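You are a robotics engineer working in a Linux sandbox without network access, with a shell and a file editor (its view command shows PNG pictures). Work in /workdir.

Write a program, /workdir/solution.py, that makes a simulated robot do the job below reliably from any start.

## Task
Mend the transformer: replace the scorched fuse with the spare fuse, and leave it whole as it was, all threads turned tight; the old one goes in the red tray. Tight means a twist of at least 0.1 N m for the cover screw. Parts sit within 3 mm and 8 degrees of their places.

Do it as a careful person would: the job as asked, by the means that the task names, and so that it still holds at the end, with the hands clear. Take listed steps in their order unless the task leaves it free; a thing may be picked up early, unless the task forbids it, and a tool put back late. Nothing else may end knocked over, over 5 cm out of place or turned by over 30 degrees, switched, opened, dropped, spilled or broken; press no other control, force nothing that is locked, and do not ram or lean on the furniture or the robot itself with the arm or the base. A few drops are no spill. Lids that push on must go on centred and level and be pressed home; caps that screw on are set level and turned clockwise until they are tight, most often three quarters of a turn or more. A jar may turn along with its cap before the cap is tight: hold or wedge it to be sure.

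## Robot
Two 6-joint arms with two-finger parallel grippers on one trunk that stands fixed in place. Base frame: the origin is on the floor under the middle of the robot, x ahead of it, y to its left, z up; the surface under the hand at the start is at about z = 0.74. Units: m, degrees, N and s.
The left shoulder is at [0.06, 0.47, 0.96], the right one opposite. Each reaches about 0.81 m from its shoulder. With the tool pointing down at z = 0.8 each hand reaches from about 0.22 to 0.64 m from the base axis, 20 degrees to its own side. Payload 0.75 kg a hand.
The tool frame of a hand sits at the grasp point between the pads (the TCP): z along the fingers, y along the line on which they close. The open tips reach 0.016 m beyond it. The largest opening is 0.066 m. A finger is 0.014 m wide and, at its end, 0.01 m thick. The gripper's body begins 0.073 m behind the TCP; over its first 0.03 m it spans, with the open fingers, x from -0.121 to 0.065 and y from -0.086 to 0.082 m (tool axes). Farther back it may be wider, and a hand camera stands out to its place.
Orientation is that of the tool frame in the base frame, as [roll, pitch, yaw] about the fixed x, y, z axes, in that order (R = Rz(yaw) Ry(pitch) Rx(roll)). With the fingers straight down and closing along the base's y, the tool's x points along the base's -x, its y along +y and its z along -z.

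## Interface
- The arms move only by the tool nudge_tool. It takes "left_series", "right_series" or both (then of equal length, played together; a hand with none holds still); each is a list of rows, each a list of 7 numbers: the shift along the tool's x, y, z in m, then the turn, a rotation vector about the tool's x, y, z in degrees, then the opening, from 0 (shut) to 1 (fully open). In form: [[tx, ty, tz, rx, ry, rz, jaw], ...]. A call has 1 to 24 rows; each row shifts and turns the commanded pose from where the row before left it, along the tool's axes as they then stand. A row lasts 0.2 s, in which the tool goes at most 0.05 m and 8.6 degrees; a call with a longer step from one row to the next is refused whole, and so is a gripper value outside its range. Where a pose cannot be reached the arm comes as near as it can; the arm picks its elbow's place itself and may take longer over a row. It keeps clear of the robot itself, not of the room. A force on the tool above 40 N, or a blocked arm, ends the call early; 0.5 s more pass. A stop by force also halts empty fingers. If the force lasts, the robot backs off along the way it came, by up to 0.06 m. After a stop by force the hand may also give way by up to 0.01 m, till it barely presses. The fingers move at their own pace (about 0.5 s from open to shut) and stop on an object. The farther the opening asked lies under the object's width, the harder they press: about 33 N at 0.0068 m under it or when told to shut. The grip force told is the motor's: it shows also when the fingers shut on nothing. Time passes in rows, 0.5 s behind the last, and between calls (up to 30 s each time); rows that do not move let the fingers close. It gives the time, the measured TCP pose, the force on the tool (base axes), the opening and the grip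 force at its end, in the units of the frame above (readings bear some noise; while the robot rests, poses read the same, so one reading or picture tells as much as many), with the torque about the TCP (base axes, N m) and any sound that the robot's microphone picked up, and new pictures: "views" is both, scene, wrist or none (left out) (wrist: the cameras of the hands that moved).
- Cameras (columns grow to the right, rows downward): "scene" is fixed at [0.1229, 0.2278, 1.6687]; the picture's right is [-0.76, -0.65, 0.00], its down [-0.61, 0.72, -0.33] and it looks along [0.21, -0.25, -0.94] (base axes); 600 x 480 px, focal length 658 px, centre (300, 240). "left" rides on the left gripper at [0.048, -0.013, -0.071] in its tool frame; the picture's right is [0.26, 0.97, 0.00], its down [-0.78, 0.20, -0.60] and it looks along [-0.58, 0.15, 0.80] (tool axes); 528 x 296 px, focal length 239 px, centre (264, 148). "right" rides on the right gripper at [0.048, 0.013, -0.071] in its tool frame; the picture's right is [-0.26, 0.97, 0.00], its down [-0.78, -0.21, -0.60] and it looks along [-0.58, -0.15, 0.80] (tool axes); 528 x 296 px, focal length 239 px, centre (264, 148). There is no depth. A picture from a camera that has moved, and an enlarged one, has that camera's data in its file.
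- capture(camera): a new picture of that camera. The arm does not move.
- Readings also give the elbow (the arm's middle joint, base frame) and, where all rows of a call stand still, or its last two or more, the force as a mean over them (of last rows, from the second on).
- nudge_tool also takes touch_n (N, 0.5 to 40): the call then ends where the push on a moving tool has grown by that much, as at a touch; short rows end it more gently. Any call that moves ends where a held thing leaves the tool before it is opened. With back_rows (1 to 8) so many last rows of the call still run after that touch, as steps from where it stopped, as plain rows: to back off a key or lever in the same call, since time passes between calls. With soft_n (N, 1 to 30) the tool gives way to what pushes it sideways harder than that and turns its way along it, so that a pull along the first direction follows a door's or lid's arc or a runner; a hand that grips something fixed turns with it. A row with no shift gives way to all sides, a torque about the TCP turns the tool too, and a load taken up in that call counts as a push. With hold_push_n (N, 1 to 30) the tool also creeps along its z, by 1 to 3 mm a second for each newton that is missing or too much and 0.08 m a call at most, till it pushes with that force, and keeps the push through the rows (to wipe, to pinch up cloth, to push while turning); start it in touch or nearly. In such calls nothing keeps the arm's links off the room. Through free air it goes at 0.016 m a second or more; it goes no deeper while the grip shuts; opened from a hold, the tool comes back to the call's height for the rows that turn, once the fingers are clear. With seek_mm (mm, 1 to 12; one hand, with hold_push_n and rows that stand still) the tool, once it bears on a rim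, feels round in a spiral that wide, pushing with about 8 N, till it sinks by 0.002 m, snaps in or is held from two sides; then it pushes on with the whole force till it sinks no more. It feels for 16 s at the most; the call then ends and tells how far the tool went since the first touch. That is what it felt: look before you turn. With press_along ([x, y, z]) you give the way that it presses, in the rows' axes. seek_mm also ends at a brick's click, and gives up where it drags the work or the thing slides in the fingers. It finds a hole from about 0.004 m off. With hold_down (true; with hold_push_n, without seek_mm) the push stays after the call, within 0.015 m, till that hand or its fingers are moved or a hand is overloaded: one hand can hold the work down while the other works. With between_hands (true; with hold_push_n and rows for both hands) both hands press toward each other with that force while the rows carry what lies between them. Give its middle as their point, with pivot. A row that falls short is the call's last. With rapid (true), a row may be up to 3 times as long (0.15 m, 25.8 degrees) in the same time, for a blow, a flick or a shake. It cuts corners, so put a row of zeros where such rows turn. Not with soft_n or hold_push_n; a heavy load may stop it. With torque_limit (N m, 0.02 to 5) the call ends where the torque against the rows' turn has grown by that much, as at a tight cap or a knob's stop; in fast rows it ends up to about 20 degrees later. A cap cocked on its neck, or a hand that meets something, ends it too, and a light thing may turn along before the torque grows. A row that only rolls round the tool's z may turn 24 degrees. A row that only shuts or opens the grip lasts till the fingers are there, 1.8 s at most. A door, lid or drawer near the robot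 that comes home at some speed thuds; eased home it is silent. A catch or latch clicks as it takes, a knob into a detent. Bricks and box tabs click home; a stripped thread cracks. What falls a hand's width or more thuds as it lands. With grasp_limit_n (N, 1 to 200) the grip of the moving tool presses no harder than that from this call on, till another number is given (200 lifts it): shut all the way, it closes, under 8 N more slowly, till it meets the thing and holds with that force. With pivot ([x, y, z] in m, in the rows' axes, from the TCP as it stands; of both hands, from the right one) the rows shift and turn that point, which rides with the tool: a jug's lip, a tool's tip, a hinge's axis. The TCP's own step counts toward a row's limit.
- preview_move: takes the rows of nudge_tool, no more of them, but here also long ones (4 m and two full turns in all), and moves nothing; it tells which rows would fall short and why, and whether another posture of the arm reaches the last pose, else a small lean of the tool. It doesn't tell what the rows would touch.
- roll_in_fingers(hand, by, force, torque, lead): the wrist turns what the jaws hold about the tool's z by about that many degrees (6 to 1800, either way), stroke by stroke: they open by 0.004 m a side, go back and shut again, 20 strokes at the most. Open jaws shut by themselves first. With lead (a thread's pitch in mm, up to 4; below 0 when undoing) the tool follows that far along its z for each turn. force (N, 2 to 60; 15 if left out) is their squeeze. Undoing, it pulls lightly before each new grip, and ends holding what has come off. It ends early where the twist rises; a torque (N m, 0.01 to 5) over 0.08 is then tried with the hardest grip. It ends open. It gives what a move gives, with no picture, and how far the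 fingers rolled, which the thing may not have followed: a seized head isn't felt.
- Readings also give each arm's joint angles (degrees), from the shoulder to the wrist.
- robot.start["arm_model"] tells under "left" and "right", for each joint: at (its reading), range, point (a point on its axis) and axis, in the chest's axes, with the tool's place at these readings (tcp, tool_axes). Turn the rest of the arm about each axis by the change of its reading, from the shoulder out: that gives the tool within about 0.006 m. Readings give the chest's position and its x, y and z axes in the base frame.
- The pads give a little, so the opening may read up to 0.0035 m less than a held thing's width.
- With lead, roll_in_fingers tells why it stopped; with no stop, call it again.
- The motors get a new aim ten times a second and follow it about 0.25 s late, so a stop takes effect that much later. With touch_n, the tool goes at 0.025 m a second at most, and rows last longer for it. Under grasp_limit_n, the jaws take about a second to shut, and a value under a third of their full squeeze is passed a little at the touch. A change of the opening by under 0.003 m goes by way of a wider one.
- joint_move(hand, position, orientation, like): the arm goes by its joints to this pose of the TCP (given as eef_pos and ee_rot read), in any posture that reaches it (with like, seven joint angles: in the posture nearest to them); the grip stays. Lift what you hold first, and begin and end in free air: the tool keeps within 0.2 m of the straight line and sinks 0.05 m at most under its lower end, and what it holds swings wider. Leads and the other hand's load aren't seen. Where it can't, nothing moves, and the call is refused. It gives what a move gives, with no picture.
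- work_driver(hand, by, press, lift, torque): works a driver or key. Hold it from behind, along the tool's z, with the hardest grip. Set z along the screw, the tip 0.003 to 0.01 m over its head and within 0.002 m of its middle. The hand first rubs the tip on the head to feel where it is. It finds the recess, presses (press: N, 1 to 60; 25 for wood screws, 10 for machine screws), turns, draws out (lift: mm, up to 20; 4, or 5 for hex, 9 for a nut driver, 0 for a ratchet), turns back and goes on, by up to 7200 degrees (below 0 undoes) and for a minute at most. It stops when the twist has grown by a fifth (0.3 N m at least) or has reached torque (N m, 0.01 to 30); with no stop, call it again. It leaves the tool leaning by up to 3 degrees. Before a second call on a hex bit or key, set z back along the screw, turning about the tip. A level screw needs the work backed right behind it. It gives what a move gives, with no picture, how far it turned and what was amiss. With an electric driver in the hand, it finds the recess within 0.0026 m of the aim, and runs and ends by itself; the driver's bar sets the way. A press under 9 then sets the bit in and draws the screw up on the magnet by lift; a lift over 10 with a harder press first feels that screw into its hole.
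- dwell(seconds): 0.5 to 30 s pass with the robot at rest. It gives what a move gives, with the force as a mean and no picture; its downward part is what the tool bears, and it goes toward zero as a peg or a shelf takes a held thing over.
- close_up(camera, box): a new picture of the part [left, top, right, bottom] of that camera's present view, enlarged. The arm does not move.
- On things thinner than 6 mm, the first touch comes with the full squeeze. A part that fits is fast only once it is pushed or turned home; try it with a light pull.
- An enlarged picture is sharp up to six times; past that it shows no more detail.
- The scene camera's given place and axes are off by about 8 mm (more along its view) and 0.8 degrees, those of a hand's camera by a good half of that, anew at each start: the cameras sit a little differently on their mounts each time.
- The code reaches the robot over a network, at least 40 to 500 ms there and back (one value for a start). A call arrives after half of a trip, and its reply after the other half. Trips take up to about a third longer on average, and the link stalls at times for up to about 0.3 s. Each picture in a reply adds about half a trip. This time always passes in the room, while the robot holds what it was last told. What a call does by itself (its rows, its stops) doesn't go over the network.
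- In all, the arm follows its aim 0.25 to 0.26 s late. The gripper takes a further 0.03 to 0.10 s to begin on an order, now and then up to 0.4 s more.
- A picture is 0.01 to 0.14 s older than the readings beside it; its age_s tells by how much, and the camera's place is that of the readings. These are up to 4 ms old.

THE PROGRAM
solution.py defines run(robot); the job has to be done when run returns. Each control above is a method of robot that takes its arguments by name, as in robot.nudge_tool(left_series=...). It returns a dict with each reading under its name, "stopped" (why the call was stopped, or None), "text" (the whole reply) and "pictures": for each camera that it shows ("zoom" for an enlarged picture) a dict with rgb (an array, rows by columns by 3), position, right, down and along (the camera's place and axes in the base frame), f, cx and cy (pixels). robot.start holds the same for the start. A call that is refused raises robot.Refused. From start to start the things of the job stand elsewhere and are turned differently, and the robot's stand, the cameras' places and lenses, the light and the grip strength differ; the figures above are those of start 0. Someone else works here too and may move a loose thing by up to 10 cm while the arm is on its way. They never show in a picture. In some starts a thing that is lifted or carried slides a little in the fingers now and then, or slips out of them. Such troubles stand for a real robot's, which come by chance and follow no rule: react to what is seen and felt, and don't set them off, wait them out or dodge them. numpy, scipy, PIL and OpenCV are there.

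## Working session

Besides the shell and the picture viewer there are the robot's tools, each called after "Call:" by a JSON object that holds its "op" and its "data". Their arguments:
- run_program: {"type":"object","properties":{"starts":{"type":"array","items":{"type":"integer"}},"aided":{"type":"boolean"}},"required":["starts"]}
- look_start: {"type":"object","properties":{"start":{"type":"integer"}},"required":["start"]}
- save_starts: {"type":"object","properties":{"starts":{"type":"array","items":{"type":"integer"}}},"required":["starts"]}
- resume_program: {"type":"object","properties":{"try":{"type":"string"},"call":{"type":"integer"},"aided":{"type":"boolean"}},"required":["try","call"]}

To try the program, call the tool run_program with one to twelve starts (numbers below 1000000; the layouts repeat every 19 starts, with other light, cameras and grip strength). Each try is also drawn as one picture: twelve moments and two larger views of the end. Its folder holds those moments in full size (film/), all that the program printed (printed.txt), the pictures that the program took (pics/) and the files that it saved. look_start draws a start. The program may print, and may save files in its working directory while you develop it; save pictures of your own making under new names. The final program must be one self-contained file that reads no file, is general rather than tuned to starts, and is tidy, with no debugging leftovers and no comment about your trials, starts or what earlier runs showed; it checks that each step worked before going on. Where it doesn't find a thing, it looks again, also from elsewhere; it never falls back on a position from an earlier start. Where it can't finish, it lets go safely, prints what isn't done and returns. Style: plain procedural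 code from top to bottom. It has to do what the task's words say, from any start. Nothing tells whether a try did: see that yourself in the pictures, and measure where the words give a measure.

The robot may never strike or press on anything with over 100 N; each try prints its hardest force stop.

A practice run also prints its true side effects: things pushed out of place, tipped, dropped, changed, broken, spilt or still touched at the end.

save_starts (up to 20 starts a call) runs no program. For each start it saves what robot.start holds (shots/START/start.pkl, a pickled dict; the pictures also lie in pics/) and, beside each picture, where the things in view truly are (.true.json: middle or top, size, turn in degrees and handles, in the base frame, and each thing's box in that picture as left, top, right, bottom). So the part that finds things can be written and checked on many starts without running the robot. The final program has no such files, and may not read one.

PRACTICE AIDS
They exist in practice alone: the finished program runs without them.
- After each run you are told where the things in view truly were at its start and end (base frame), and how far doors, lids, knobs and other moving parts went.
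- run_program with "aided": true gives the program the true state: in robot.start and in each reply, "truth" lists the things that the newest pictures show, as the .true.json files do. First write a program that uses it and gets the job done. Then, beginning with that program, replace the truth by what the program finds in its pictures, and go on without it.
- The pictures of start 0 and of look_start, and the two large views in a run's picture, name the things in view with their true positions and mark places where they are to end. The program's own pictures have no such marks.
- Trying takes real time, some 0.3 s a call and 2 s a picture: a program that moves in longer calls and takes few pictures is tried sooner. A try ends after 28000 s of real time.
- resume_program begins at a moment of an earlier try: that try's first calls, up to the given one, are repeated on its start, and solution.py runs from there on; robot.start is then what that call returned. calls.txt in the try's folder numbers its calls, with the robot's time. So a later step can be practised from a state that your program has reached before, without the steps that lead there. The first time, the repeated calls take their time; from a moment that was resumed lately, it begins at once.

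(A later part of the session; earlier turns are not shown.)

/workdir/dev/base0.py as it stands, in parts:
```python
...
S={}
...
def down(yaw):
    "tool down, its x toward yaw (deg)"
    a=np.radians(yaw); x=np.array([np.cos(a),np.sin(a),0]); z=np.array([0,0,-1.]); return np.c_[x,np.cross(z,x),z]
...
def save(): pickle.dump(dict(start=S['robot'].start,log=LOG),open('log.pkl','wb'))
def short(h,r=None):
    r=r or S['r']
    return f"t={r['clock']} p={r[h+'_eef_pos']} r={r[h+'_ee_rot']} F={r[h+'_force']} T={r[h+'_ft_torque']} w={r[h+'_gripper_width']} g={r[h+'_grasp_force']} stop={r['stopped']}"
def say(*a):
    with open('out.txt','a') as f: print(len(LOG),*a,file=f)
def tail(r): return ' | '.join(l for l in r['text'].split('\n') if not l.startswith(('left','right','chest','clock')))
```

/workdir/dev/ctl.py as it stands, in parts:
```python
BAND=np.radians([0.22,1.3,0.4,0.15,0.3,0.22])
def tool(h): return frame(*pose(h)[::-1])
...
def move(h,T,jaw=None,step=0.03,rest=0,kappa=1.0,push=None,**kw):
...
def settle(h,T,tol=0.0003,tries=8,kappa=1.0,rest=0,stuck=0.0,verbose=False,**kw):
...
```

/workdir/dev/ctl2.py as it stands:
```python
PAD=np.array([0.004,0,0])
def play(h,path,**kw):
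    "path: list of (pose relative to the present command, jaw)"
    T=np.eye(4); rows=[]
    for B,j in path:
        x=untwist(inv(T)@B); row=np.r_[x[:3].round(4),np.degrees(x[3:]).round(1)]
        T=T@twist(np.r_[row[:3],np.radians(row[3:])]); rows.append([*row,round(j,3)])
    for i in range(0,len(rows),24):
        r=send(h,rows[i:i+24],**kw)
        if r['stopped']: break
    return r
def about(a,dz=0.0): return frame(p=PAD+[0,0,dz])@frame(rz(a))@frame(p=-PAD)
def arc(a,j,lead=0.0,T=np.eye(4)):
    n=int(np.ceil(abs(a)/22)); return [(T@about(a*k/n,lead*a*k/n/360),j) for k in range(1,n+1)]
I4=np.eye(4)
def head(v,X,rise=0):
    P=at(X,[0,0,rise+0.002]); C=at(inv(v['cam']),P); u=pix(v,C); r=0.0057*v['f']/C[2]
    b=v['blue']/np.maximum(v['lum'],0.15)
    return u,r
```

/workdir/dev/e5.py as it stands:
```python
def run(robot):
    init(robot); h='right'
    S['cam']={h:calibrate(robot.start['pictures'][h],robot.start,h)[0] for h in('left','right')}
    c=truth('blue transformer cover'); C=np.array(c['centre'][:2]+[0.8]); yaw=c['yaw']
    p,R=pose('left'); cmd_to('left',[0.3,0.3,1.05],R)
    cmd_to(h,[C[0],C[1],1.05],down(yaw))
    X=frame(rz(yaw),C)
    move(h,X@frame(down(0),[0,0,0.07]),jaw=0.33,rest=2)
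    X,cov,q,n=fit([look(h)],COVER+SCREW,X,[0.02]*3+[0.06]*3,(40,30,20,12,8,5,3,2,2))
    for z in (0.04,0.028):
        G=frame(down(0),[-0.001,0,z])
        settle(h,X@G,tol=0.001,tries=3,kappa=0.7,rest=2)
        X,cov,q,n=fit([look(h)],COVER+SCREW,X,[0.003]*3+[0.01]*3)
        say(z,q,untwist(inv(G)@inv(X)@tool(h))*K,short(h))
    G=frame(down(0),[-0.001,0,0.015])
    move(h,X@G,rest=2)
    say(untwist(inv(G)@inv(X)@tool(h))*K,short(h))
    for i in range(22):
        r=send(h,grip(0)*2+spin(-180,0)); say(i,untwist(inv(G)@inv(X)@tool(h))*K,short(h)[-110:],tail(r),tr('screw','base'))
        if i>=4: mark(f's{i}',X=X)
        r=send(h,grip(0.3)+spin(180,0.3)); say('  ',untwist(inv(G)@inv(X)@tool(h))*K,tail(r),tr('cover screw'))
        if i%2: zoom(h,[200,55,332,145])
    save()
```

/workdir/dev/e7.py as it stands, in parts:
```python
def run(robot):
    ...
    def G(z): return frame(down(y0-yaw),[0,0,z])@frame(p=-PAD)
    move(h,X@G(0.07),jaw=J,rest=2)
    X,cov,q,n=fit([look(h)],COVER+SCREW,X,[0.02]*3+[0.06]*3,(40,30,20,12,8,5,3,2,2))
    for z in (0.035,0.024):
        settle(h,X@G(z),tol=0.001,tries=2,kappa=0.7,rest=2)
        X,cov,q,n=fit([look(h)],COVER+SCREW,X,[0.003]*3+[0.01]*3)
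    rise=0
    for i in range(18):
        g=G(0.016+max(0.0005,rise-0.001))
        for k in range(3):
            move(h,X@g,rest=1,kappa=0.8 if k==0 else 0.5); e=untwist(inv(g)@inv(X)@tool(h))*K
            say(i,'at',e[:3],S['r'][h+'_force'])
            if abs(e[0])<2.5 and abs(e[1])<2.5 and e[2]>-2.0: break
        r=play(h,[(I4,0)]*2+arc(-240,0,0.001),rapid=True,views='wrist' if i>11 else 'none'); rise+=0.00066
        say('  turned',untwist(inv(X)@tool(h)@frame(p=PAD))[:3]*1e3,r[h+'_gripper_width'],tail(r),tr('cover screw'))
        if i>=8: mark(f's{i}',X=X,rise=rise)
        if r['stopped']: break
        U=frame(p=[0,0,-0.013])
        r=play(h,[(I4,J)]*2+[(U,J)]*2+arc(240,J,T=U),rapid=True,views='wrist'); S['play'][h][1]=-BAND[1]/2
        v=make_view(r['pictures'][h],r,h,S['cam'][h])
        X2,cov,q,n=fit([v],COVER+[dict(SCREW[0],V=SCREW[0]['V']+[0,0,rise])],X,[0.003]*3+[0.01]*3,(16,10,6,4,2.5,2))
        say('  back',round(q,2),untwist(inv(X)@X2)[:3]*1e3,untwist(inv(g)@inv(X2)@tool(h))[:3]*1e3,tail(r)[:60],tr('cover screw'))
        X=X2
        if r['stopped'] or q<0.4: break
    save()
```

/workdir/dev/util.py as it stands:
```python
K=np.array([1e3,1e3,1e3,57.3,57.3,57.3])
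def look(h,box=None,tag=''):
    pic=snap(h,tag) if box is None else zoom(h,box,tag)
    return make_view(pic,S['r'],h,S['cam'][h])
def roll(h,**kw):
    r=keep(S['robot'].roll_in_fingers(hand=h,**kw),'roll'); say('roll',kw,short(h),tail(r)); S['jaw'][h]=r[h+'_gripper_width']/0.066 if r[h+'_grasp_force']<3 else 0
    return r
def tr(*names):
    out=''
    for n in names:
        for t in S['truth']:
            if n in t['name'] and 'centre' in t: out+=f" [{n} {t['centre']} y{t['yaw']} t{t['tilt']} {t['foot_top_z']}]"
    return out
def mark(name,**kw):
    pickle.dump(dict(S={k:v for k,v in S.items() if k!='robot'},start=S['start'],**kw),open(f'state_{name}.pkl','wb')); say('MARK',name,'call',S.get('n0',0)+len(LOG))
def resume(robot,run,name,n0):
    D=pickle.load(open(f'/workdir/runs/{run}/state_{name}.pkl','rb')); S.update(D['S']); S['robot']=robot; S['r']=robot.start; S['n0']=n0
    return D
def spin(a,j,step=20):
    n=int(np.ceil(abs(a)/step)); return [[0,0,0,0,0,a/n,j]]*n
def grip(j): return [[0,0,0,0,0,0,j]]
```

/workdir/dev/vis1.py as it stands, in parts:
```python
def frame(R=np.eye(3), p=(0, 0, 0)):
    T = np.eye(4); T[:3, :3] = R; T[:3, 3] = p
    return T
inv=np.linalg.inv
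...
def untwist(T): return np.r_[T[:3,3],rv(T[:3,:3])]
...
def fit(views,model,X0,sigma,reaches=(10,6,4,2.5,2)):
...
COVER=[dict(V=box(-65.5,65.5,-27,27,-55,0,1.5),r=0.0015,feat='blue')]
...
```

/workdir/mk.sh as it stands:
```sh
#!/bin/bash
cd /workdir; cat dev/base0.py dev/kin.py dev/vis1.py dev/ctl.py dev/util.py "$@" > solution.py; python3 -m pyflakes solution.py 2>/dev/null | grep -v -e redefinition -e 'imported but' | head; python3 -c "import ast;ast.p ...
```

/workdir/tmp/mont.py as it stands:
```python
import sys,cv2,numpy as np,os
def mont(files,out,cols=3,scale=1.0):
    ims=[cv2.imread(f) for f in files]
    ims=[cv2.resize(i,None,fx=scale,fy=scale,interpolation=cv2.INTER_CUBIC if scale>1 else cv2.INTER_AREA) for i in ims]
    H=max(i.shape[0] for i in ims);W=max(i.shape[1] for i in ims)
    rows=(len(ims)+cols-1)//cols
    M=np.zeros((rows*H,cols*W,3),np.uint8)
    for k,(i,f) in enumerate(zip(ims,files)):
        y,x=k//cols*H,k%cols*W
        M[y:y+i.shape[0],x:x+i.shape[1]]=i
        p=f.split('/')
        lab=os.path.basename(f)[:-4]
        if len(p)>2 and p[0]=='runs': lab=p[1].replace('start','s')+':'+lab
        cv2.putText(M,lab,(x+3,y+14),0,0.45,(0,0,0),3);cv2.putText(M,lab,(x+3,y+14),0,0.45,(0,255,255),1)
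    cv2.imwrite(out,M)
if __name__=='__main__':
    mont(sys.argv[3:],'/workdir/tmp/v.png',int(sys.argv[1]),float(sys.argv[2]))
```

Call:
{"op": "run_program", "data": {"starts": [4], "aided": true}}

```text
start 4: the program ran to its end; ended at 67 s after 31 calls; force stops 0; side effects: none; picture: runs/009_start4/film.png
truly, at the start (base frame, m): transformer base middle [0.333, -0.075, 0.768], turned -119.0 degrees; blue transformer cover middle [0.34, -0.063, 0.772], turned -119.0 degrees; spare fuse middle [0.277, 0.166, 0.764], turned -92.0 degrees; cover screw middle [0.34, -0.063, 0.796], turned -119.0 degrees; red tray top [0.44, 0.13, 0.744], turned -90.0 degrees; wooden fuse rest middle [0.277, 0.148, 0.751], turned -92.0 degrees; orange screwdriver middle [0.452, -0.318, 0.85], turned -123.0 degrees; red tray middle [0.44, 0.13, 0.752], turned -90.0 degrees; wooden tool stand middle [0.455, -0.314, 0.773], turned -117.0 degrees
truly, at the end (base frame, m): transformer base middle [0.355, -0.069, 0.768], turned 20.0 degrees; blue transformer cover middle [0.342, -0.074, 0.772], turned 20.0 degrees; spare fuse middle [0.277, 0.166, 0.764], turned -92.0 degrees; cover screw middle [0.342, -0.074, 0.799], turned -151.0 degrees; red tray top [0.44, 0.13, 0.744], turned -90.0 degrees; red tray middle [0.44, 0.13, 0.752], turned -90.0 degrees; wooden fuse rest middle [0.277, 0.148, 0.751], turned -92.0 degrees; wooden tool stand middle [0.455, -0.314, 0.773], turned -117.0 degrees; transformer leaflet middle [0.71, -0.021, 0.873], turned -105.0 degrees
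```

```bash
cd /workdir; cat runs/009_start4/out.txt | sed -e 's/cover screw/cs/g' -e 's/  */ /g' | cut -c1-200
```

```text
11 0 at [ 0.32 0.25 -3.58] [-6.1, -7.9, 2.2]
12 0 at [ 0.21 0.26 -1.08] [-4.5, -6.3, 2.0]
13 turned [-0.34 0.5 18.6 ] 0.0091 [cs [0.34, -0.062, 0.797] y112.0 t0 [0.789, 0.805]]
14 back 0.89 [ 0.1 -0.3 -0.37] [ 0.85 0.24 -7. ] [cs [0.34, -0.062, 0.797] y112.0 t0 [0.789, 0.805]]
15 1 at [-0.94 -0.27 -1.38] [6.4, 8.4, 0.4]
16 turned [ 4.18 0.89 18.31] 0.01 [cs [0.339, -0.067, 0.797] y-10.0 t0 [0.789, 0.805]]
17 back 0.89 [3.82 0.76 0.58] [ 0.99 0.9 -8.97] [cs [0.339, -0.067, 0.797] y-10.0 t0 [0.789, 0.805]]
18 2 at [ 0.5 1.31 -5.2 ] [1.1, 1.2, 3.6]
19 2 at [-0.44 0.3 -0.93] [-5.1, -5.2, 5.7]
20 turned [-0.31 1.44 17.93] 0.0097 [cs [0.339, -0.067, 0.798] y-133.0 t0 [0.79, 0.806]]
21 back 0.89 [-0.12 0.24 0.11] [-0.79 -2.02 -3.65] [cs [0.339, -0.067, 0.798] y-134.0 t0 [0.79, 0.806]]
22 3 at [-0.93 -1.12 -0.47] [4.5, 7.0, -1.9]
23 turned [ 3.15 0.27 18.08] 0.0095 [cs [0.337, -0.069, 0.799] y104.0 t0 [0.791, 0.807]]
24 back 0.92 [ 3.06 -0.27 0.42] [ 0.49 0.1 -8.91] [cs [0.337, -0.069, 0.799] y104.0 t0 [0.791, 0.807]]
25 4 at [ 0. 1.86 -5.68] [0.3, 2.3, 3.3]
26 4 at [-0.99 0.55 0.38] [-2.0, -4.7, 5.8]
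27 turned [ 0.1 0.82 17.36] 0.0096 [cs [0.338, -0.069, 0.799] y-19.0 t0 [0.791, 0.807]]
28 back 0.83 [ 0.17 1.39 -0.61] [ 0.26 -3.5 -2.02] [cs [0.338, -0.069, 0.799] y-27.0 t0 [0.791, 0.807]]
29 5 at [-1.21 0.39 0.51] [5.1, 8.5, -3.0]
30 turned [ 2.91 4.1 18.3 ] 0.0095 [cs [0.342, -0.074, 0.8] y-151.0 t0 [0.792, 0.808]]
31 back 0.1 [-1.25 -0.02 1.15] [ -2.42 -1.52 -10.69] [cs [0.342, -0.074, 0.799] y-151.0 t0 [0.791, 0.807]]
```

View /workdir/runs/009_start4/film.png

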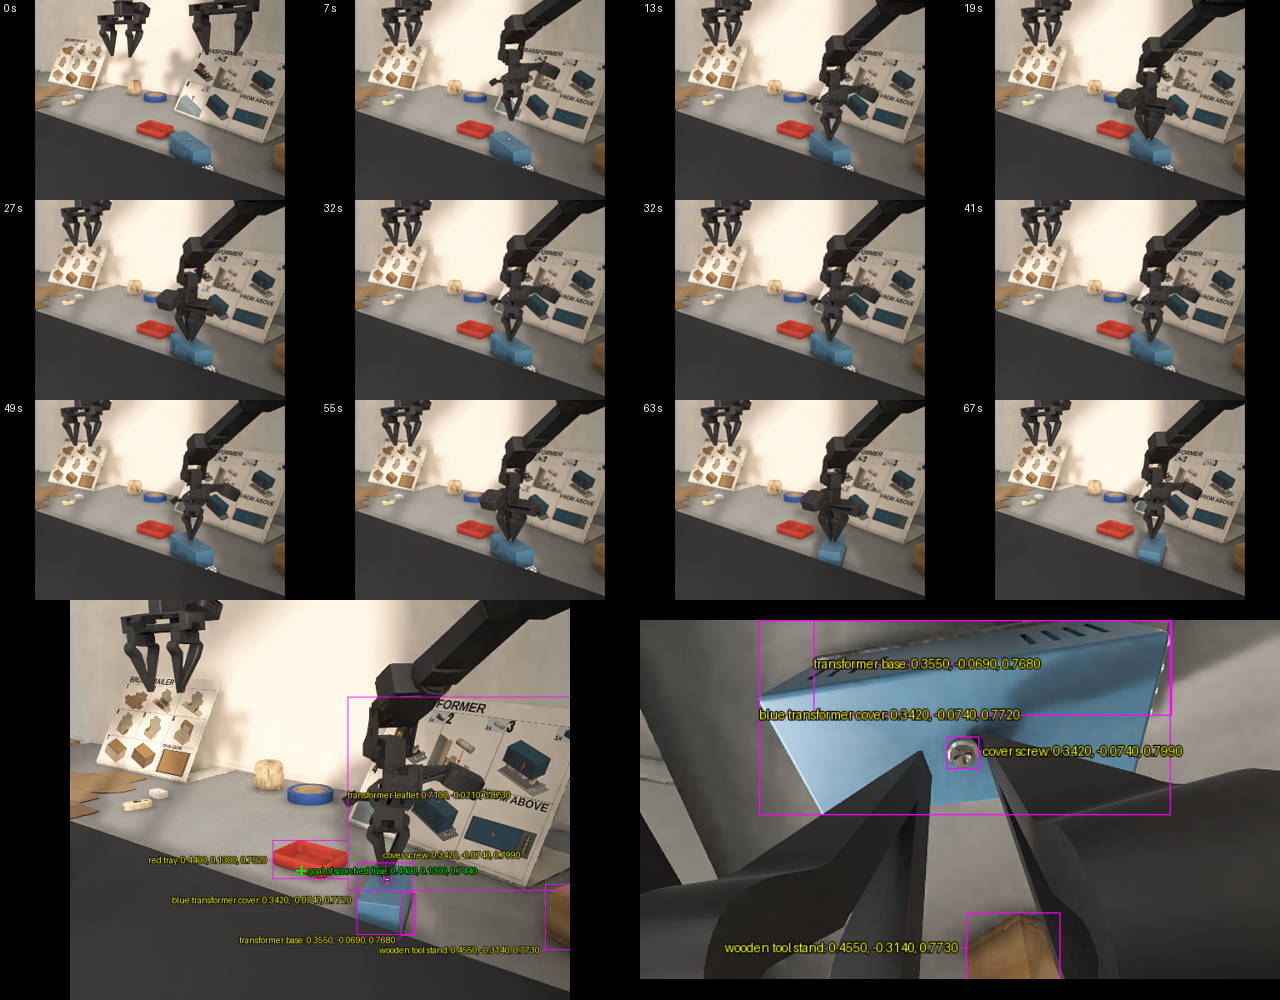

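```bash
cd /workdir; python3 - <<'EOF'
import pickle
D=pickle.load(open('runs/009_start4/log.pkl','rb'))
for i,l in enumerate(D['log'][10:],11):
    r=l['reply']; s=l['state']
    print(i,s['right_eef_pos'],s['right_ee_rot'],s['right_force'],s['right_ft_torque'],[(t['centre'],t['yaw'],t['tilt'],t['foot_top_z']) for t in r.get('truth',[]) if t['name']=='transformer base'])
EOF
```

```text
11 [0.3396, -0.062, 0.8201] [179.8, -2.9, 115.2] [-6.1, -7.9, 2.2] [-0.1, -0.01, 0.04] [([0.333, -0.075, 0.768], -119.0, 0, [0.74, 0.797])]
12 [0.3396, -0.062, 0.8176] [-179.8, -2.7, 115.4] [-4.5, -6.3, 2.0] [0.12, -0.01, -0.04] [([0.333, -0.075, 0.768], -119.0, 0, [0.74, 0.797])]
13 [0.3344, -0.0583, 0.8189] [-178.3, 1.7, -5.3] [1.5, 1.0, 7.8] [-0.31, 0.08, -0.01] [([0.333, -0.075, 0.768], -119.0, 0, [0.74, 0.797])]
14 [0.339, -0.0616, 0.8232] [-178.8, -2.2, 115.7] [6.7, 9.2, -2.3] [-0.1, 0.11, -0.08] [([0.333, -0.075, 0.768], -119.0, 0, [0.74, 0.797])]
15 [0.3392, -0.0632, 0.8175] [-180.0, -2.5, 114.8] [6.4, 8.4, 0.4] [-0.16, 0.21, -0.01] [([0.333, -0.075, 0.768], -119.0, 0, [0.74, 0.797])]
16 [0.3321, -0.0623, 0.8181] [-178.3, 1.3, -6.0] [1.5, 1.1, 4.5] [-0.2, 0.09, -0.08] [([0.332, -0.079, 0.768], -118.0, 0, [0.74, 0.797])]
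17 [0.3386, -0.065, 0.8256] [180.0, -2.2, 115.0] [7.0, 11.1, -4.0] [-0.27, 0.1, 0.01] [([0.332, -0.079, 0.768], -118.0, 0, [0.74, 0.797])]
18 [0.3391, -0.0651, 0.8218] [179.6, -3.2, 116.1] [1.1, 1.2, 3.6] [-0.25, 0.11, 0.06] [([0.332, -0.079, 0.768], -118.0, 0, [0.74, 0.797])]
19 [0.3385, -0.0662, 0.8175] [-179.9, -2.9, 116.0] [-5.1, -5.2, 5.7] [0.02, -0.04, -0.01] [([0.332, -0.079, 0.768], -118.0, 0, [0.74, 0.797])]
20 [0.3337, -0.0625, 0.8183] [-177.9, 2.0, -4.1] [2.0, 3.3, 10.7] [-0.39, 0.11, 0.06] [([0.332, -0.079, 0.768], -118.0, 0, [0.74, 0.797])]
21 [0.3369, -0.0677, 0.8203] [-178.5, -2.3, 116.7] [4.1, 7.0, -2.0] [-0.03, -0.03, 0.0] [([0.332, -0.079, 0.768], -118.0, 0, [0.74, 0.797])]
22 [0.3377, -0.0673, 0.8176] [-180.0, -3.0, 116.0] [4.5, 7.0, -1.9] [-0.14, 0.15, 0.03] [([0.332, -0.079, 0.768], -118.0, 0, [0.74, 0.797])]
23 [0.3313, -0.065, 0.8185] [-178.2, 1.8, -4.8] [0.6, 1.1, 4.4] [0.01, -0.08, -0.05] [([0.331, -0.082, 0.768], -116.0, 0, [0.74, 0.797])]
24 [0.337, -0.0685, 0.8264] [-179.6, -2.6, 116.4] [7.1, 10.8, -4.3] [-0.2, 0.06, 0.03] [([0.331, -0.082, 0.768], -116.0, 0, [0.74, 0.797])]
25 [0.3387, -0.068, 0.8238] [180.0, -3.6, 117.3] [0.3, 2.3, 3.3] [-0.27, 0.12, 0.06] [([0.331, -0.082, 0.768], -116.0, 0, [0.74, 0.797])]
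26 [0.3378, -0.0692, 0.8177] [-179.6, -3.4, 117.2] [-2.0, -4.7, 5.8] [0.08, -0.03, -0.07] [([0.331, -0.082, 0.768], -116.0, 0, [0.74, 0.797])]
27 [0.3317, -0.0653, 0.8182] [-177.6, 2.2, -2.9] [3.8, 4.8, 9.2] [-0.29, 0.07, 0.03] [([0.332, -0.082, 0.768], -116.0, 0, [0.74, 0.797])]
28 [0.3345, -0.0708, 0.8195] [-178.5, -2.8, 117.7] [4.4, 7.5, -4.0] [0.0, 0.0, 0.01] [([0.332, -0.082, 0.768], -116.0, 0, [0.74, 0.797])]
29 [0.3386, -0.0702, 0.8176] [179.9, -2.5, 117.3] [5.1, 8.5, -3.0] [-0.18, 0.18, -0.02] [([0.332, -0.082, 0.768], -116.0, 0, [0.74, 0.797])]
30 [0.3342, -0.07, 0.8182] [-178.1, 1.3, -3.5] [1.1, 1.6, -4.4] [0.14, -0.06, -0.11] [([0.355, -0.069, 0.769], 20.0, 0, [0.74, 0.797])]
31 [0.3383, -0.0716, 0.8299] [179.8, -2.4, 117.3] [8.1, 10.8, -2.8] [-0.17, 0.13, -0.01] [([0.355, -0.069, 0.768], 20.0, 0, [0.74, 0.797])]
```

```bash
cd /workdir; python3 - <<'EOF'
s=open('dev/e7.py').read()
s=s.replace("g=G(0.016+max(0.0005,rise-0.001))","g=G(0.0165)")
s=s.replace("r=play(h,[(I4,0)]*2+arc(-240,0,0.001),","D=frame(p=[0,0,np.clip((8-S['r'][h+'_force'][2])*0.001,0.002,0.01)])\n        r=play(h,[(I4,0)]+[(D,0)]+arc(-240,0,T=D),")
s=s.replace("r[h+'_gripper_width'],tail(r)","r[h+'_gripper_width'],r[h+'_force'],r[h+'_ft_torque'][2],tail(r)")
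s=s.replace("if i>=8: mark","if i>=4: mark")
s=s.replace("U=frame(p=[0,0,-0.013])","U=frame(p=[0,0,-0.009-0.001*r[h+'_force'][2]])")
s=s.replace("e[2]>-2.0","e[2]>-2.3")
open('dev/e7.py','w').write(s)
EOF
./mk.sh dev/ctl2.py dev/e7.py
```

```text
(no output)
```

Call:
{"op": "run_program", "data": {"starts": [4], "aided": true}}

```text
start 4: the program ran to its end; ended at 20 s after 14 calls; force stops 1, the hardest at 40 N; side effects: trafo cover is still touched; picture: runs/010_start4/film.png
truly, at the start (base frame, m): transformer base middle [0.333, -0.075, 0.768], turned -119.0 degrees; blue transformer cover middle [0.34, -0.063, 0.772], turned -119.0 degrees; spare fuse middle [0.277, 0.166, 0.764], turned -92.0 degrees; cover screw middle [0.34, -0.063, 0.796], turned -119.0 degrees; red tray top [0.44, 0.13, 0.744], turned -90.0 degrees; wooden fuse rest middle [0.277, 0.148, 0.751], turned -92.0 degrees; orange screwdriver middle [0.452, -0.318, 0.85], turned -123.0 degrees; red tray middle [0.44, 0.13, 0.752], turned -90.0 degrees; wooden tool stand middle [0.455, -0.314, 0.773], turned -117.0 degrees
truly, at the end (base frame, m): transformer base middle [0.333, -0.075, 0.768], turned -119.0 degrees; blue transformer cover middle [0.34, -0.063, 0.772], turned -119.0 degrees; spare fuse middle [0.277, 0.166, 0.764], turned -92.0 degrees; cover screw middle [0.34, -0.062, 0.797], turned 119.0 degrees; red tray top [0.44, 0.13, 0.744], turned -90.0 degrees; red tray middle [0.44, 0.13, 0.752], turned -90.0 degrees; wooden fuse rest middle [0.277, 0.148, 0.751], turned -92.0 degrees; wooden tool stand middle [0.455, -0.314, 0.773], turned -117.0 degrees; transformer leaflet middle [0.71, -0.021, 0.873], turned -105.0 degrees
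STOPPED stopped in row 1 (right hand): the force on the tool passed its limit at 40 N (the readings are from after the stop); the commanded pose is now the measured one
```

```bash
cd /workdir; cat runs/010_start4/out.txt | sed -e 's/cover screw/cs/g' -e 's/  */ /g' | cut -c1-200
```

```text
11 0 at [ 1.06 1.76 -4.78] [-0.7, 0.9, 3.2]
12 0 at [-1.06 -0.01 -0.87] [-1.9, -3.6, 2.4]
13 turned [ 0.2 -0.09 17.43] 0.0098 [-0.9, -3.9, 15.9] -0.02 [cs [0.34, -0.062, 0.797] y119.0 t0 [0.789, 0.805]]
14 back 0.73 [-0.14 1.18 0.28] [ 6.14 -4.21 -0.32] stops so far: 1, the hardest at 40 N | stopped in row 1 (rig [cs [0.34, -0.062, 0.797] y119.0 t0 [0.789, 0.805]]
```

```bash
cd /workdir; python3 - <<'EOF'
s=open('dev/e7.py').read()
s=s.replace("np.clip((8-S['r'][h+'_force'][2])*0.001,0.002,0.01)","np.clip((6.5-S['r'][h+'_force'][2])*0.001,0.0,0.01)")
s=s.replace("U=frame(p=[0,0,-0.009-0.001*r[h+'_force'][2]])","U=frame(p=[0,0,-0.009-0.0009*r[h+'_force'][2]]); U0=frame(p=[0,0,-0.0009*r[h+'_force'][2]])")
s=s.replace("[(I4,J)]*2+[(U,J)]*2+arc","[(U0,0)]*2+[(U,J)]*3+arc")
open('dev/e7.py','w').write(s)
EOF
./mk.sh dev/ctl2.py dev/e7.py
```

```text
(no output)
```

Call:
{"op": "run_program", "data": {"starts": [4], "aided": true}}

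```text
start 4: the program ran to its end; ended at 181 s after 79 calls; force stops 1, the hardest at 40 N; side effects: none; picture: runs/011_start4/film.png
truly, at the start (base frame, m): transformer base middle [0.333, -0.075, 0.768], turned -119.0 degrees; blue transformer cover middle [0.34, -0.063, 0.772], turned -119.0 degrees; spare fuse middle [0.277, 0.166, 0.764], turned -92.0 degrees; cover screw middle [0.34, -0.063, 0.796], turned -119.0 degrees; red tray top [0.44, 0.13, 0.744], turned -90.0 degrees; wooden fuse rest middle [0.277, 0.148, 0.751], turned -92.0 degrees; orange screwdriver middle [0.452, -0.318, 0.85], turned -123.0 degrees; red tray middle [0.44, 0.13, 0.752], turned -90.0 degrees; wooden tool stand middle [0.455, -0.314, 0.773], turned -117.0 degrees
truly, at the end (base frame, m): transformer base middle [0.334, -0.08, 0.768], turned -119.0 degrees; blue transformer cover middle [0.34, -0.068, 0.772], turned -119.0 degrees; spare fuse middle [0.277, 0.166, 0.764], turned -92.0 degrees; cover screw middle [0.317, -0.09, 0.804], turned 25.0 degrees; red tray top [0.44, 0.13, 0.744], turned -90.0 degrees; red tray middle [0.44, 0.13, 0.752], turned -90.0 degrees; wooden fuse rest middle [0.277, 0.148, 0.751], turned -92.0 degrees; wooden tool stand middle [0.455, -0.314, 0.773], turned -117.0 degrees; transformer leaflet middle [0.71, -0.021, 0.873], turned -105.0 degrees
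STOPPED stopped in row 2 (right hand): the force on the tool passed its limit at 40 N (the readings are from after the stop); the commanded pose is now the measured one
```

```bash
cd /workdir; cat runs/011_start4/out.txt | sed -e 's/cover screw/cs/g' -e 's/  */ /g' | cut -c1-200
```

```text
10 0 at [ 0.94 2.09 -4.9 ] [2.2, 0.9, 3.1]
11 0 at [ 0.83 0.49 -0.79] [-0.7, -1.3, 5.6]
12 turned [-0.48 0.96 17.44] 0.0098 [3.2, 4.0, 10.7] -0.07 [cs [0.34, -0.062, 0.797] y116.0 t0 [0.789, 0.805]]
13 back 0.93 [-0.48 -0.04 0.33] [-2.27 -2.72 -6.64] [cs [0.34, -0.062, 0.797] y117.0 t0 [0.789, 0.805]]
14 1 at [-0.35 0.42 -1.94] [1.8, 1.2, 3.6]
15 turned [ 0.38 0.23 18.42] 0.0092 [1.3, 1.2, 12.8] -0.02 [cs [0.34, -0.062, 0.797] y-6.0 t0 [0.789, 0.805]]
16 back 0.96 [ 0.17 0.24 -0.26] [-1.53 -2.99 -6.84] [cs [0.34, -0.062, 0.797] y-5.0 t0 [0.789, 0.805]]
17 2 at [-0.32 2.69 -4.85] [1.3, 1.7, 3.7]
18 2 at [ 0.02 -0.07 -1.05] [0.5, 0.0, 2.8]
19 turned [-0.11 0.19 17.3 ] 0.0097 [1.1, 0.9, 14.5] -0.01 [cs [0.34, -0.062, 0.798] y-126.0 t0 [0.79, 0.806]]
20 back 0.88 [ 0.27 -0.54 -0.7 ] [-1.04 -3.25 -5.93] [cs [0.34, -0.062, 0.798] y-127.0 t0 [0.79, 0.806]]
21 3 at [-0.22 -0.92 -2.17] [2.7, 2.2, 1.8]
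22 turned [ 0.46 0.09 17.78] 0.0097 [0.0, 1.5, 11.7] 0.0 [cs [0.339, -0.063, 0.799] y104.0 t0 [0.791, 0.807]]
23 back 0.86 [ 0.18 -0.65 1.4 ] [-2.29 -1.29 -4.33] [cs [0.339, -0.063, 0.799] y98.0 t0 [0.791, 0.807]]
24 4 at [-1.04 0.05 -0.55] [4.9, 5.5, 1.3]
25 turned [ 0.54 1.39 17.13] 0.0096 [2.3, 2.1, 8.9] -0.04 [cs [0.339, -0.063, 0.799] y-24.0 t0 [0.791, 0.807]]
25 MARK s4 call 25
26 back 0.94 [ 0.54 0.39 -0.91] [-1.07 -2.64 -5.46] [cs [0.339, -0.063, 0.799] y-25.0 t0 [0.791, 0.807]]
27 5 at [ 0.18 0.62 -3.39] [2.5, 2.2, 3.1]
28 5 at [-1.11 0.74 -0.85] [-5.4, -7.4, 2.5]
29 turned [-0.04 0.32 17.21] 0.0095 [0.0, -1.6, 15.3] -0.07 [cs [0.34, -0.063, 0.8] y-146.0 t0 [0.792, 0.808]]
29 MARK s5 call 29
30 back 0.89 [-0.51 -0.45 0.66] [-2.46 -1.5 -5.75] [cs [0.34, -0.063, 0.8] y-146.0 t0 [0.792, 0.808]]
31 6 at [ 1.06 0.02 -2.26] [0.9, 2.6, 2.0]
32 turned [-0.49 3.1 18.61] 0.0093 [2.3, 1.5, 13.0] -0.03 [cs [0.34, -0.063, 0.801] y95.0 t0 [0.793, 0.809]]
32 MARK s6 call 32
33 back 0.86 [-0.4 0.23 0.33] [-1.88 -2.46 -8.43] [cs [0.34, -0.063, 0.801] y95.0 t0 [0.793, 0.809]]
34 7 at [ 0.44 1.43 -3.79] [1.2, 1.6, 3.7]
35 7 at [ 0.36 -0.04 -0.09] [0.8, 1.9, 4.3]
36 turned [-0.06 2.48 16.77] 0.0094 [-0.2, -2.4, 9.1] -0.07 [cs [0.34, -0.063, 0.801] y-25.0 t0 [0.793, 0.809]]
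36 MARK s7 call 36
37 back 0.65 [ 3.32 2.4 -2.03] [ 3.83 -2.29 -5.45] [cs [0.339, -0.067, 0.801] y-36.0 t0 [0.793, 0.809]]
38 8 at [ 1.88 -1.15 -2.14] [4.0, 7.4, 1.3]
39 turned [ 0.09 2.27 19.14] 0.0098 [3.2, 2.7, 8.6] 0.01 [cs [0.339, -0.067, 0.802] y-160.0 t0 [0.794, 0.81]]
39 MARK s8 call 39
40 back 0.87 [ 0.19 -1.23 2.66] [-2.63 0.26 -7.1 ] [cs [0.339, -0.067, 0.802] y-159.0 t0 [0.794, 0.81]]
41 9 at [ 0.46 0.01 -2.98] [-1.4, -1.8, 2.9]
42 9 at [0.53 0.37 0.03] [0.8, -0.4, 4.2]
43 turned [-0.53 2.94 16.13] 0.0096 [1.5, 1.0, 10.5] -0.04 [cs [0.339, -0.066, 0.802] y77.0 t1 [0.794, 0.81]]
43 MARK s9 call 43
44 back 0.92 [-0.23 0.61 -0.3 ] [-1.84 -1.74 -5.77] [cs [0.339, -0.067, 0.802] y12.0 t0 [0.794, 0.81]]
45 10 at [-0.81 0. -2.1 ] [-0.5, -1.7, 2.9]
46 turned [-1.63 6.22 16.44] 0.0094 [5.8, 4.5, 9.5] -0.02 [cs [0.34, -0.067, 0.802] y14.0 t0 [0.794, 0.81]]
46 MARK s10 call 46
47 back 0.73 [ 1.24 2.65 -2.18] [ 2.7 -3.78 -5.83] [cs [0.339, -0.068, 0.802] y2.0 t0 [0.794, 0.81]]
48 11 at [ 2.37 -1.49 -2.34] [1.5, 4.4, 5.3]
49 11 at [ 2.37 -1.27 -2.34] [-1.9, -1.4, 7.2]
50 11 at [ 2.14 -1.04 -2.26] [-6.5, -4.2, 11.1]
51 turned [-1.37 0.58 18.4 ] 0.0097 [-0.4, 3.2, 12.4] -0.08 [cs [0.34, -0.067, 0.802] y-119.0 t1 [0.794, 0.81]]
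51 MARK s11 call 51
52 back 0.72 [-1.03 -0.35 2.08] [-7.42 2.42 -7.46] [cs [0.342, -0.07, 0.802] y-103.0 t29 [0.791, 0.812]]
53 12 at [-0.76 -0.77 -1.51] [0.9, 1.1, 3.2]
54 turned [-0.11 -1.16 16.48] 0.0098 [2.5, 3.2, 10.1] -0.06 [cs [0.338, -0.066, 0.802] y136.0 t34 [0.791, 0.812]]
54 MARK s12 call 54
55 back 0.83 [-0.76 -0.9 0.11] [-3.3 -5. -2.06] [cs [0.338, -0.068, 0.802] y128.0 t33 [0.791, 0.813]]
56 13 at [-1.38 0.95 -3.15] [-4.0, -6.0, 2.1]
57 13 at [-0.46 2.49 -2.9 ] [2.2, 0.3, 3.4]
58 13 at [0.48 0.81 0.07] [1.8, 2.2, 4.1]
59 turned [-1.16 3.83 16.05] 0.0099 [0.3, -2.5, 6.9] -0.1 [cs [0.344, -0.066, 0.803] y-26.0 t38 [0.792, 0.813]]
59 MARK s13 call 59
60 back 0.72 [-0.29 0.1 0.61] [-3.46 -0.07 -5.05] [cs [0.331, -0.071, 0.804] y-105.0 t75 [0.796, 0.812]]
61 14 at [-0.21 3.11 -4.73] [4.1, 1.9, 12.1]
62 14 at [ 0.28 3.99 -5. ] [1.0, -3.7, 16.5]
63 14 at [ 0.37 3.81 -5. ] [2.4, -2.6, 19.5]
64 turned [ 0.82 -4.63 15.26] 0.0 [2.1, -0.1, 14.1] -0.01 [cs [0.341, -0.07, 0.802] y-44.0 t38 [0.791, 0.812]]
64 MARK s14 call 64
65 back 0.57 [ 1.06 1.81 -3.17] [ 3.56 -8.79 -8.82] [cs [0.322, -0.083, 0.805] y-58.0 t86 [0.797, 0.813]]
66 15 at [ 5.67 -2.48 -8.81] [1.0, 1.1, -0.9]
67 15 at [ 5.1 -0.19 -8.26] [-2.9, -1.2, 9.2]
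68 15 at [ 5.01 0.22 -8.07] [-4.6, -1.9, 18.8]
69 turned [ 3.19 19.9 19.75] 0.0001 [3.3, -3.4, 16.3] -0.1 stops so far: 1, the hardest at 40 N [cs [0.323, -0.085, 0.804] y-30.0 t76 [0.795, 0.814]]
69 MARK s15 call 69
70 back 0.75 [-1.01 -1.9 2.41] [-7.42 -1.66 -5.13] stops so far: 1, the hardest at 40 N [cs [0.322, -0.084, 0.804] y-29.0 t75 [0.795, 0.814]]
71 16 at [ 0.08 0.66 -4.54] [1.1, 0.2, 4.0]
72 16 at [ 0.27 2.4 -4.74] [-0.7, -1.7, 10.1]
73 16 at [-0.88 2.81 -0.11] [-3.1, -5.7, 7.4]
74 turned [ 3.55 23.98 17.45] 0.0 [4.4, -5.4, 14.9] 0.03 stops so far: 1, the hardest at 40 N [cs [0.319, -0.088, 0.804] y20.0 t76 [0.796, 0.813]]
74 MARK s16 call 74
75 back 0.71 [ 0.11 0.87 -2.17] [ 0.49 -6.86 -6.3 ] stops so far: 1, the hardest at 40 N [cs [0.316, -0.089, 0.804] y25.0 t76 [0.796, 0.813]]
76 17 at [ 0.01 0.22 -2.54] [0.5, 2.7, 5.9]
77 17 at [ 0.14 0.62 -2.23] [1.5, 2.3, 9.9]
78 turned [ 0.39 12.57 19.06] 0.0001 [5.6, 1.8, 9.4] 0.01 stops so far: 1, the hardest at 40 N [cs [0.317, -0.089, 0.804] y25.0 t76 [0.796, 0.813]]
78 MARK s17 call 78
79 back 0.66 [-1.33 -0.78 1.42] [-3.83 -0.72 -6.08] stops so far: 1, the hardest at 40 N [cs [0.317, -0.09, 0.804] y25.0 t76 [0.796, 0.813]]
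```

```bash
cd /workdir; sed -n '40,46p' runs/011_start4/calls.txt | cut -c1-200
cat > dev/e8.py <<'EOF'
def run(robot):
    D=resume(robot,'011_start4','s9',43); X=D['X']; h='right'; J=0.3
    r=S['r']; say(short(h))
    U0=frame(p=[0,0,-0.001*max(0,r[h+'_force'][2]-5)]); U=frame(p=[0,0,-0.04])
    r=play(h,[(U0,0)]*2+[(U0,J)]*2+[(U,J)]*2,views='wrist'); say(tail(r),tr('cover screw'))
    S['play'][h][1]=-BAND[1]/2
    def G(z,x=0): return frame(down(0),[x,0,z])@frame(p=-PAD)
    move(h,X@G(0.04),jaw=1,rest=2)
    X,cov,q,n=fit([look(h)],COVER,X,[0.003]*3+[0.01]*3); say(q,tr('cover screw'))
    settle(h,X@G(0.022),tol=0.001,tries=2,kappa=0.7,rest=1)
    move(h,X@G(-0.005),rest=2); say(untwist(inv(G(-0.005))@inv(X)@tool(h))*K)
    r=play(h,[(I4,0)]*2,views='wrist'); say(short(h),tr('cover','base'))
    T=tool(h)
    for dz in (0.012,0.035,0.08):
        move(h,frame(p=[0,0,dz])@T,step=0.01,rest=1,views='wrist'); say(short(h),tr('cover','base'))
    mark('up',X=X)
    off=np.array([-0.07,-0.12,0])
    move(h,frame(p=off+[0,0,0.08])@T,views='wrist')
    r=move(h,frame(p=off+[0,0,-0.002])@T,step=0.015,rest=2); say(short(h),tr('cover','base'))
    r=play(h,[(I4,1)]*2+[(frame(p=[0,0,-0.04]),1),(frame(p=[0,0,-0.08]),1)],views='wrist'); say(short(h),tr('cover','base'))
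    mark('aside',X=X)
    for a,z,x in ((0,0.06,0.03),(0,0.03,0.03),(90,0.05,0.03),(-90,0.05,0.03),(-90,0.05,-0.02)):
        move(h,X@frame(down(a),[x,0,z]),rest=2); look(h); look(h,[132,0,396,148])
        say(tr('fuse','base'))
    save()
EOF
./mk.sh dev/ctl2.py dev/e8.py
```

```text
40 91.8 s nudge_tool
41 92.9 s nudge_tool
42 93.9 s nudge_tool
43 97.3 s nudge_tool
44 101.2 s nudge_tool
45 102.3 s nudge_tool
46 105.8 s nudge_tool
```

```bash
cd /workdir; sed -i 's/off=np.array(\[-0.07,-0.12,0\])/off=np.array([0.096,-0.053,0])/' dev/e8.py; ./mk.sh dev/ctl2.py dev/e8.py
```

```text
(no output)
```

Call:
{"op": "resume_program", "data": {"try": "011_start4", "call": 43, "aided": true}}

```text
start 4: the program ran to its end; ended at 137 s after 29 calls; force stops 0; side effects: none; picture: runs/012_start4/film.png
truly, at the start (base frame, m): transformer base middle [0.333, -0.075, 0.768], turned -119.0 degrees; blue transformer cover middle [0.34, -0.063, 0.772], turned -119.0 degrees; spare fuse middle [0.277, 0.166, 0.764], turned -92.0 degrees; cover screw middle [0.34, -0.063, 0.796], turned -119.0 degrees; red tray top [0.44, 0.13, 0.744], turned -90.0 degrees; wooden fuse rest middle [0.277, 0.148, 0.751], turned -92.0 degrees; orange screwdriver middle [0.452, -0.318, 0.85], turned -123.0 degrees; red tray middle [0.44, 0.13, 0.752], turned -90.0 degrees; wooden tool stand middle [0.455, -0.314, 0.773], turned -117.0 degrees
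truly, at the end (base frame, m): transformer base middle [0.332, -0.078, 0.768], turned -119.0 degrees; blue transformer cover middle [0.434, -0.115, 0.767], turned -118.0 degrees; spare fuse middle [0.277, 0.166, 0.764], turned -92.0 degrees; cover screw middle [0.434, -0.114, 0.791], turned 97.0 degrees; scorched fuse middle [0.321, -0.098, 0.772], turned -119.0 degrees; red tray top [0.44, 0.13, 0.744], turned -90.0 degrees; red tray middle [0.44, 0.13, 0.752], turned -90.0 degrees; wooden fuse rest middle [0.277, 0.148, 0.751], turned -92.0 degrees; wooden tool stand middle [0.455, -0.314, 0.773], turned -117.0 degrees; transformer leaflet middle [0.71, -0.021, 0.873], turned -105.0 degrees
```

```bash
cd /workdir; ls runs; cat runs/012*/out.txt | sed -e 's/cover screw/cs/g' -e 's/  */ /g' | cut -c1-400; ls runs/012*/pics/*.png
```

```text
002_start2
003_start14
003_start4
004_start13
004_start14
004_start4
005_start13
005_start14
005_start4
006_start4
007_start4
008_start4
009_start4
010_start4
011_start4
012_start4
0 t=96.2 p=[0.3341, -0.0618, 0.8178] r=[-176.7, 2.2, -5.2] F=[3.2, 3.0, 10.9] T=[-0.29, 0.22, -0.01] w=0.0095 g=27.8 stop=None
1 [cs [0.339, -0.066, 0.802] y100.0 t0 [0.794, 0.81]]
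3 0.9243697478991597 [cs [0.339, -0.066, 0.802] y100.0 t0 [0.794, 0.81]]
6 [ 0.84 -0.05 1.37 0. 0.12 0.11]
7 t=108.1 p=[0.3391, -0.0584, 0.7939] r=[176.7, 1.9, -118.7] F=[1.7, 0.9, 5.5] T=[-0.27, 0.19, 0.11] w=0.054 g=28.2 stop=None [cover [0.339, -0.066, 0.772] y-119.0 t0 [0.745, 0.8]] [cover [0.339, -0.066, 0.802] y100.0 t0 [0.794, 0.81]] [base [0.332, -0.078, 0.768] y-118.0 t0 [0.74, 0.797]]
8 t=109.6 p=[0.3371, -0.0583, 0.8015] r=[176.8, 1.4, -118.8] F=[2.9, 2.4, -6.8] T=[0.27, -0.09, -0.02] w=0.054 g=27.5 stop=None [cover [0.337, -0.066, 0.78] y-119.0 t1 [0.752, 0.808]] [cover [0.339, -0.066, 0.804] y97.0 t0 [0.796, 0.812]] [base [0.332, -0.078, 0.768] y-119.0 t0 [0.74, 0.797]]
9 t=111.3 p=[0.3365, -0.0574, 0.8291] r=[176.6, 1.9, -118.7] F=[3.7, 4.6, -6.5] T=[0.15, -0.23, 0.01] w=0.054 g=28.2 stop=None [cover [0.337, -0.065, 0.807] y-119.0 t0 [0.78, 0.835]] [cover [0.338, -0.065, 0.831] y97.0 t0 [0.823, 0.839]] [base [0.332, -0.078, 0.768] y-119.0 t0 [0.74, 0.797]]
10 t=113.3 p=[0.3375, -0.0574, 0.8737] r=[176.4, 1.7, -118.4] F=[1.9, 2.1, -5.7] T=[0.26, -0.15, -0.03] w=0.054 g=27.4 stop=None [cover [0.338, -0.065, 0.853] y-119.0 t0 [0.825, 0.88]] [cover [0.339, -0.065, 0.876] y97.0 t0 [0.868, 0.884]] [base [0.332, -0.078, 0.768] y-119.0 t0 [0.74, 0.797]]
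10 MARK up call 53
12 t=117.5 p=[0.4359, -0.1087, 0.7934] r=[176.8, 1.9, -118.5] F=[-0.2, -0.7, 3.9] T=[-0.3, 0.28, 0.01] w=0.0537 g=27.2 stop=None [cover [0.434, -0.115, 0.769] y-119.0 t2 [0.74, 0.798]] [cover [0.436, -0.115, 0.792] y97.0 t2 [0.784, 0.801]] [base [0.332, -0.078, 0.768] y-119.0 t0 [0.74, 0.797]]
13 t=119.1 p=[0.4334, -0.1124, 0.8536] r=[176.1, 0.4, -118.4] F=[1.2, 0.5, -4.6] T=[0.16, -0.08, -0.04] w=0.0659 g=0.1 stop=None [cover [0.434, -0.115, 0.767] y-118.0 t0 [0.74, 0.795]] [cover [0.434, -0.114, 0.791] y97.0 t0 [0.783, 0.799]] [base [0.332, -0.078, 0.768] y-119.0 t0 [0.74, 0.797]]
13 MARK aside call 56
16 [fuse [0.277, 0.166, 0.764] y-92.0 t9 [0.758, 0.77]] [fuse [0.321, -0.098, 0.772] y-119.0 t0 [0.767, 0.777]] [fuse [0.277, 0.148, 0.751] y-92.0 t0 [0.74, 0.763]] [base [0.332, -0.078, 0.768] y-119.0 t0 [0.74, 0.797]]
19 [fuse [0.277, 0.166, 0.764] y-92.0 t9 [0.758, 0.77]] [fuse [0.321, -0.098, 0.772] y-119.0 t0 [0.767, 0.777]] [fuse [0.277, 0.148, 0.751] y-92.0 t0 [0.74, 0.763]] [base [0.332, -0.078, 0.768] y-119.0 t0 [0.74, 0.797]]
22 [fuse [0.277, 0.166, 0.764] y-92.0 t9 [0.758, 0.77]] [fuse [0.321, -0.098, 0.772] y-119.0 t0 [0.767, 0.777]] [fuse [0.277, 0.148, 0.751] y-92.0 t0 [0.74, 0.763]] [base [0.332, -0.078, 0.768] y-119.0 t0 [0.74, 0.797]]
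26 [fuse [0.277, 0.166, 0.764] y-92.0 t9 [0.758, 0.77]] [fuse [0.321, -0.098, 0.772] y-119.0 t0 [0.767, 0.777]] [fuse [0.277, 0.148, 0.751] y-92.0 t0 [0.74, 0.763]] [base [0.332, -0.078, 0.768] y-119.0 t0 [0.74, 0.797]]
29 [fuse [0.277, 0.166, 0.764] y-92.0 t9 [0.758, 0.77]] [fuse [0.321, -0.098, 0.772] y-119.0 t0 [0.767, 0.777]] [fuse [0.277, 0.148, 0.751] y-92.0 t0 [0.74, 0.763]] [base [0.332, -0.078, 0.768] y-119.0 t0 [0.74, 0.797]]
runs/012_start4/pics/058_right.png
runs/012_start4/pics/061_right.png
runs/012_start4/pics/066_right.png
runs/012_start4/pics/067_right.png
runs/012_start4/pics/069_right.png
runs/012_start4/pics/070_right.png
runs/012_start4/pics/071_right.png
runs/012_start4/pics/074_right.png
runs/012_start4/pics/076_right.png
runs/012_start4/pics/077_zoom.png
runs/012_start4/pics/079_right.png
runs/012_start4/pics/080_zoom.png
runs/012_start4/pics/083_right.png
runs/012_start4/pics/084_zoom.png
runs/012_start4/pics/088_right.png
runs/012_start4/pics/089_zoom.png
runs/012_start4/pics/091_right.png
runs/012_start4/pics/092_zoom.png
```

```bash
cd /workdir; P=runs/012_start4/pics; python3 tmp/mont.py 3 1.0 $P/058_right.png $P/061_right.png $P/066_right.png $P/067_right.png $P/069_right.png $P/070_right.png $P/076_right.png $P/079_right.png $P/083_right.png $P/088_right.png $P/091_right.png $P/074_right.png; cp tmp/v.png tmp/v1.png; python3 tmp/mont.py 2 1.0 $P/*zoom.png; python3 -c "
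import cv2;print(cv2.imread('tmp/v.png').shape)"
```

```text
(888, 1056, 3)
```

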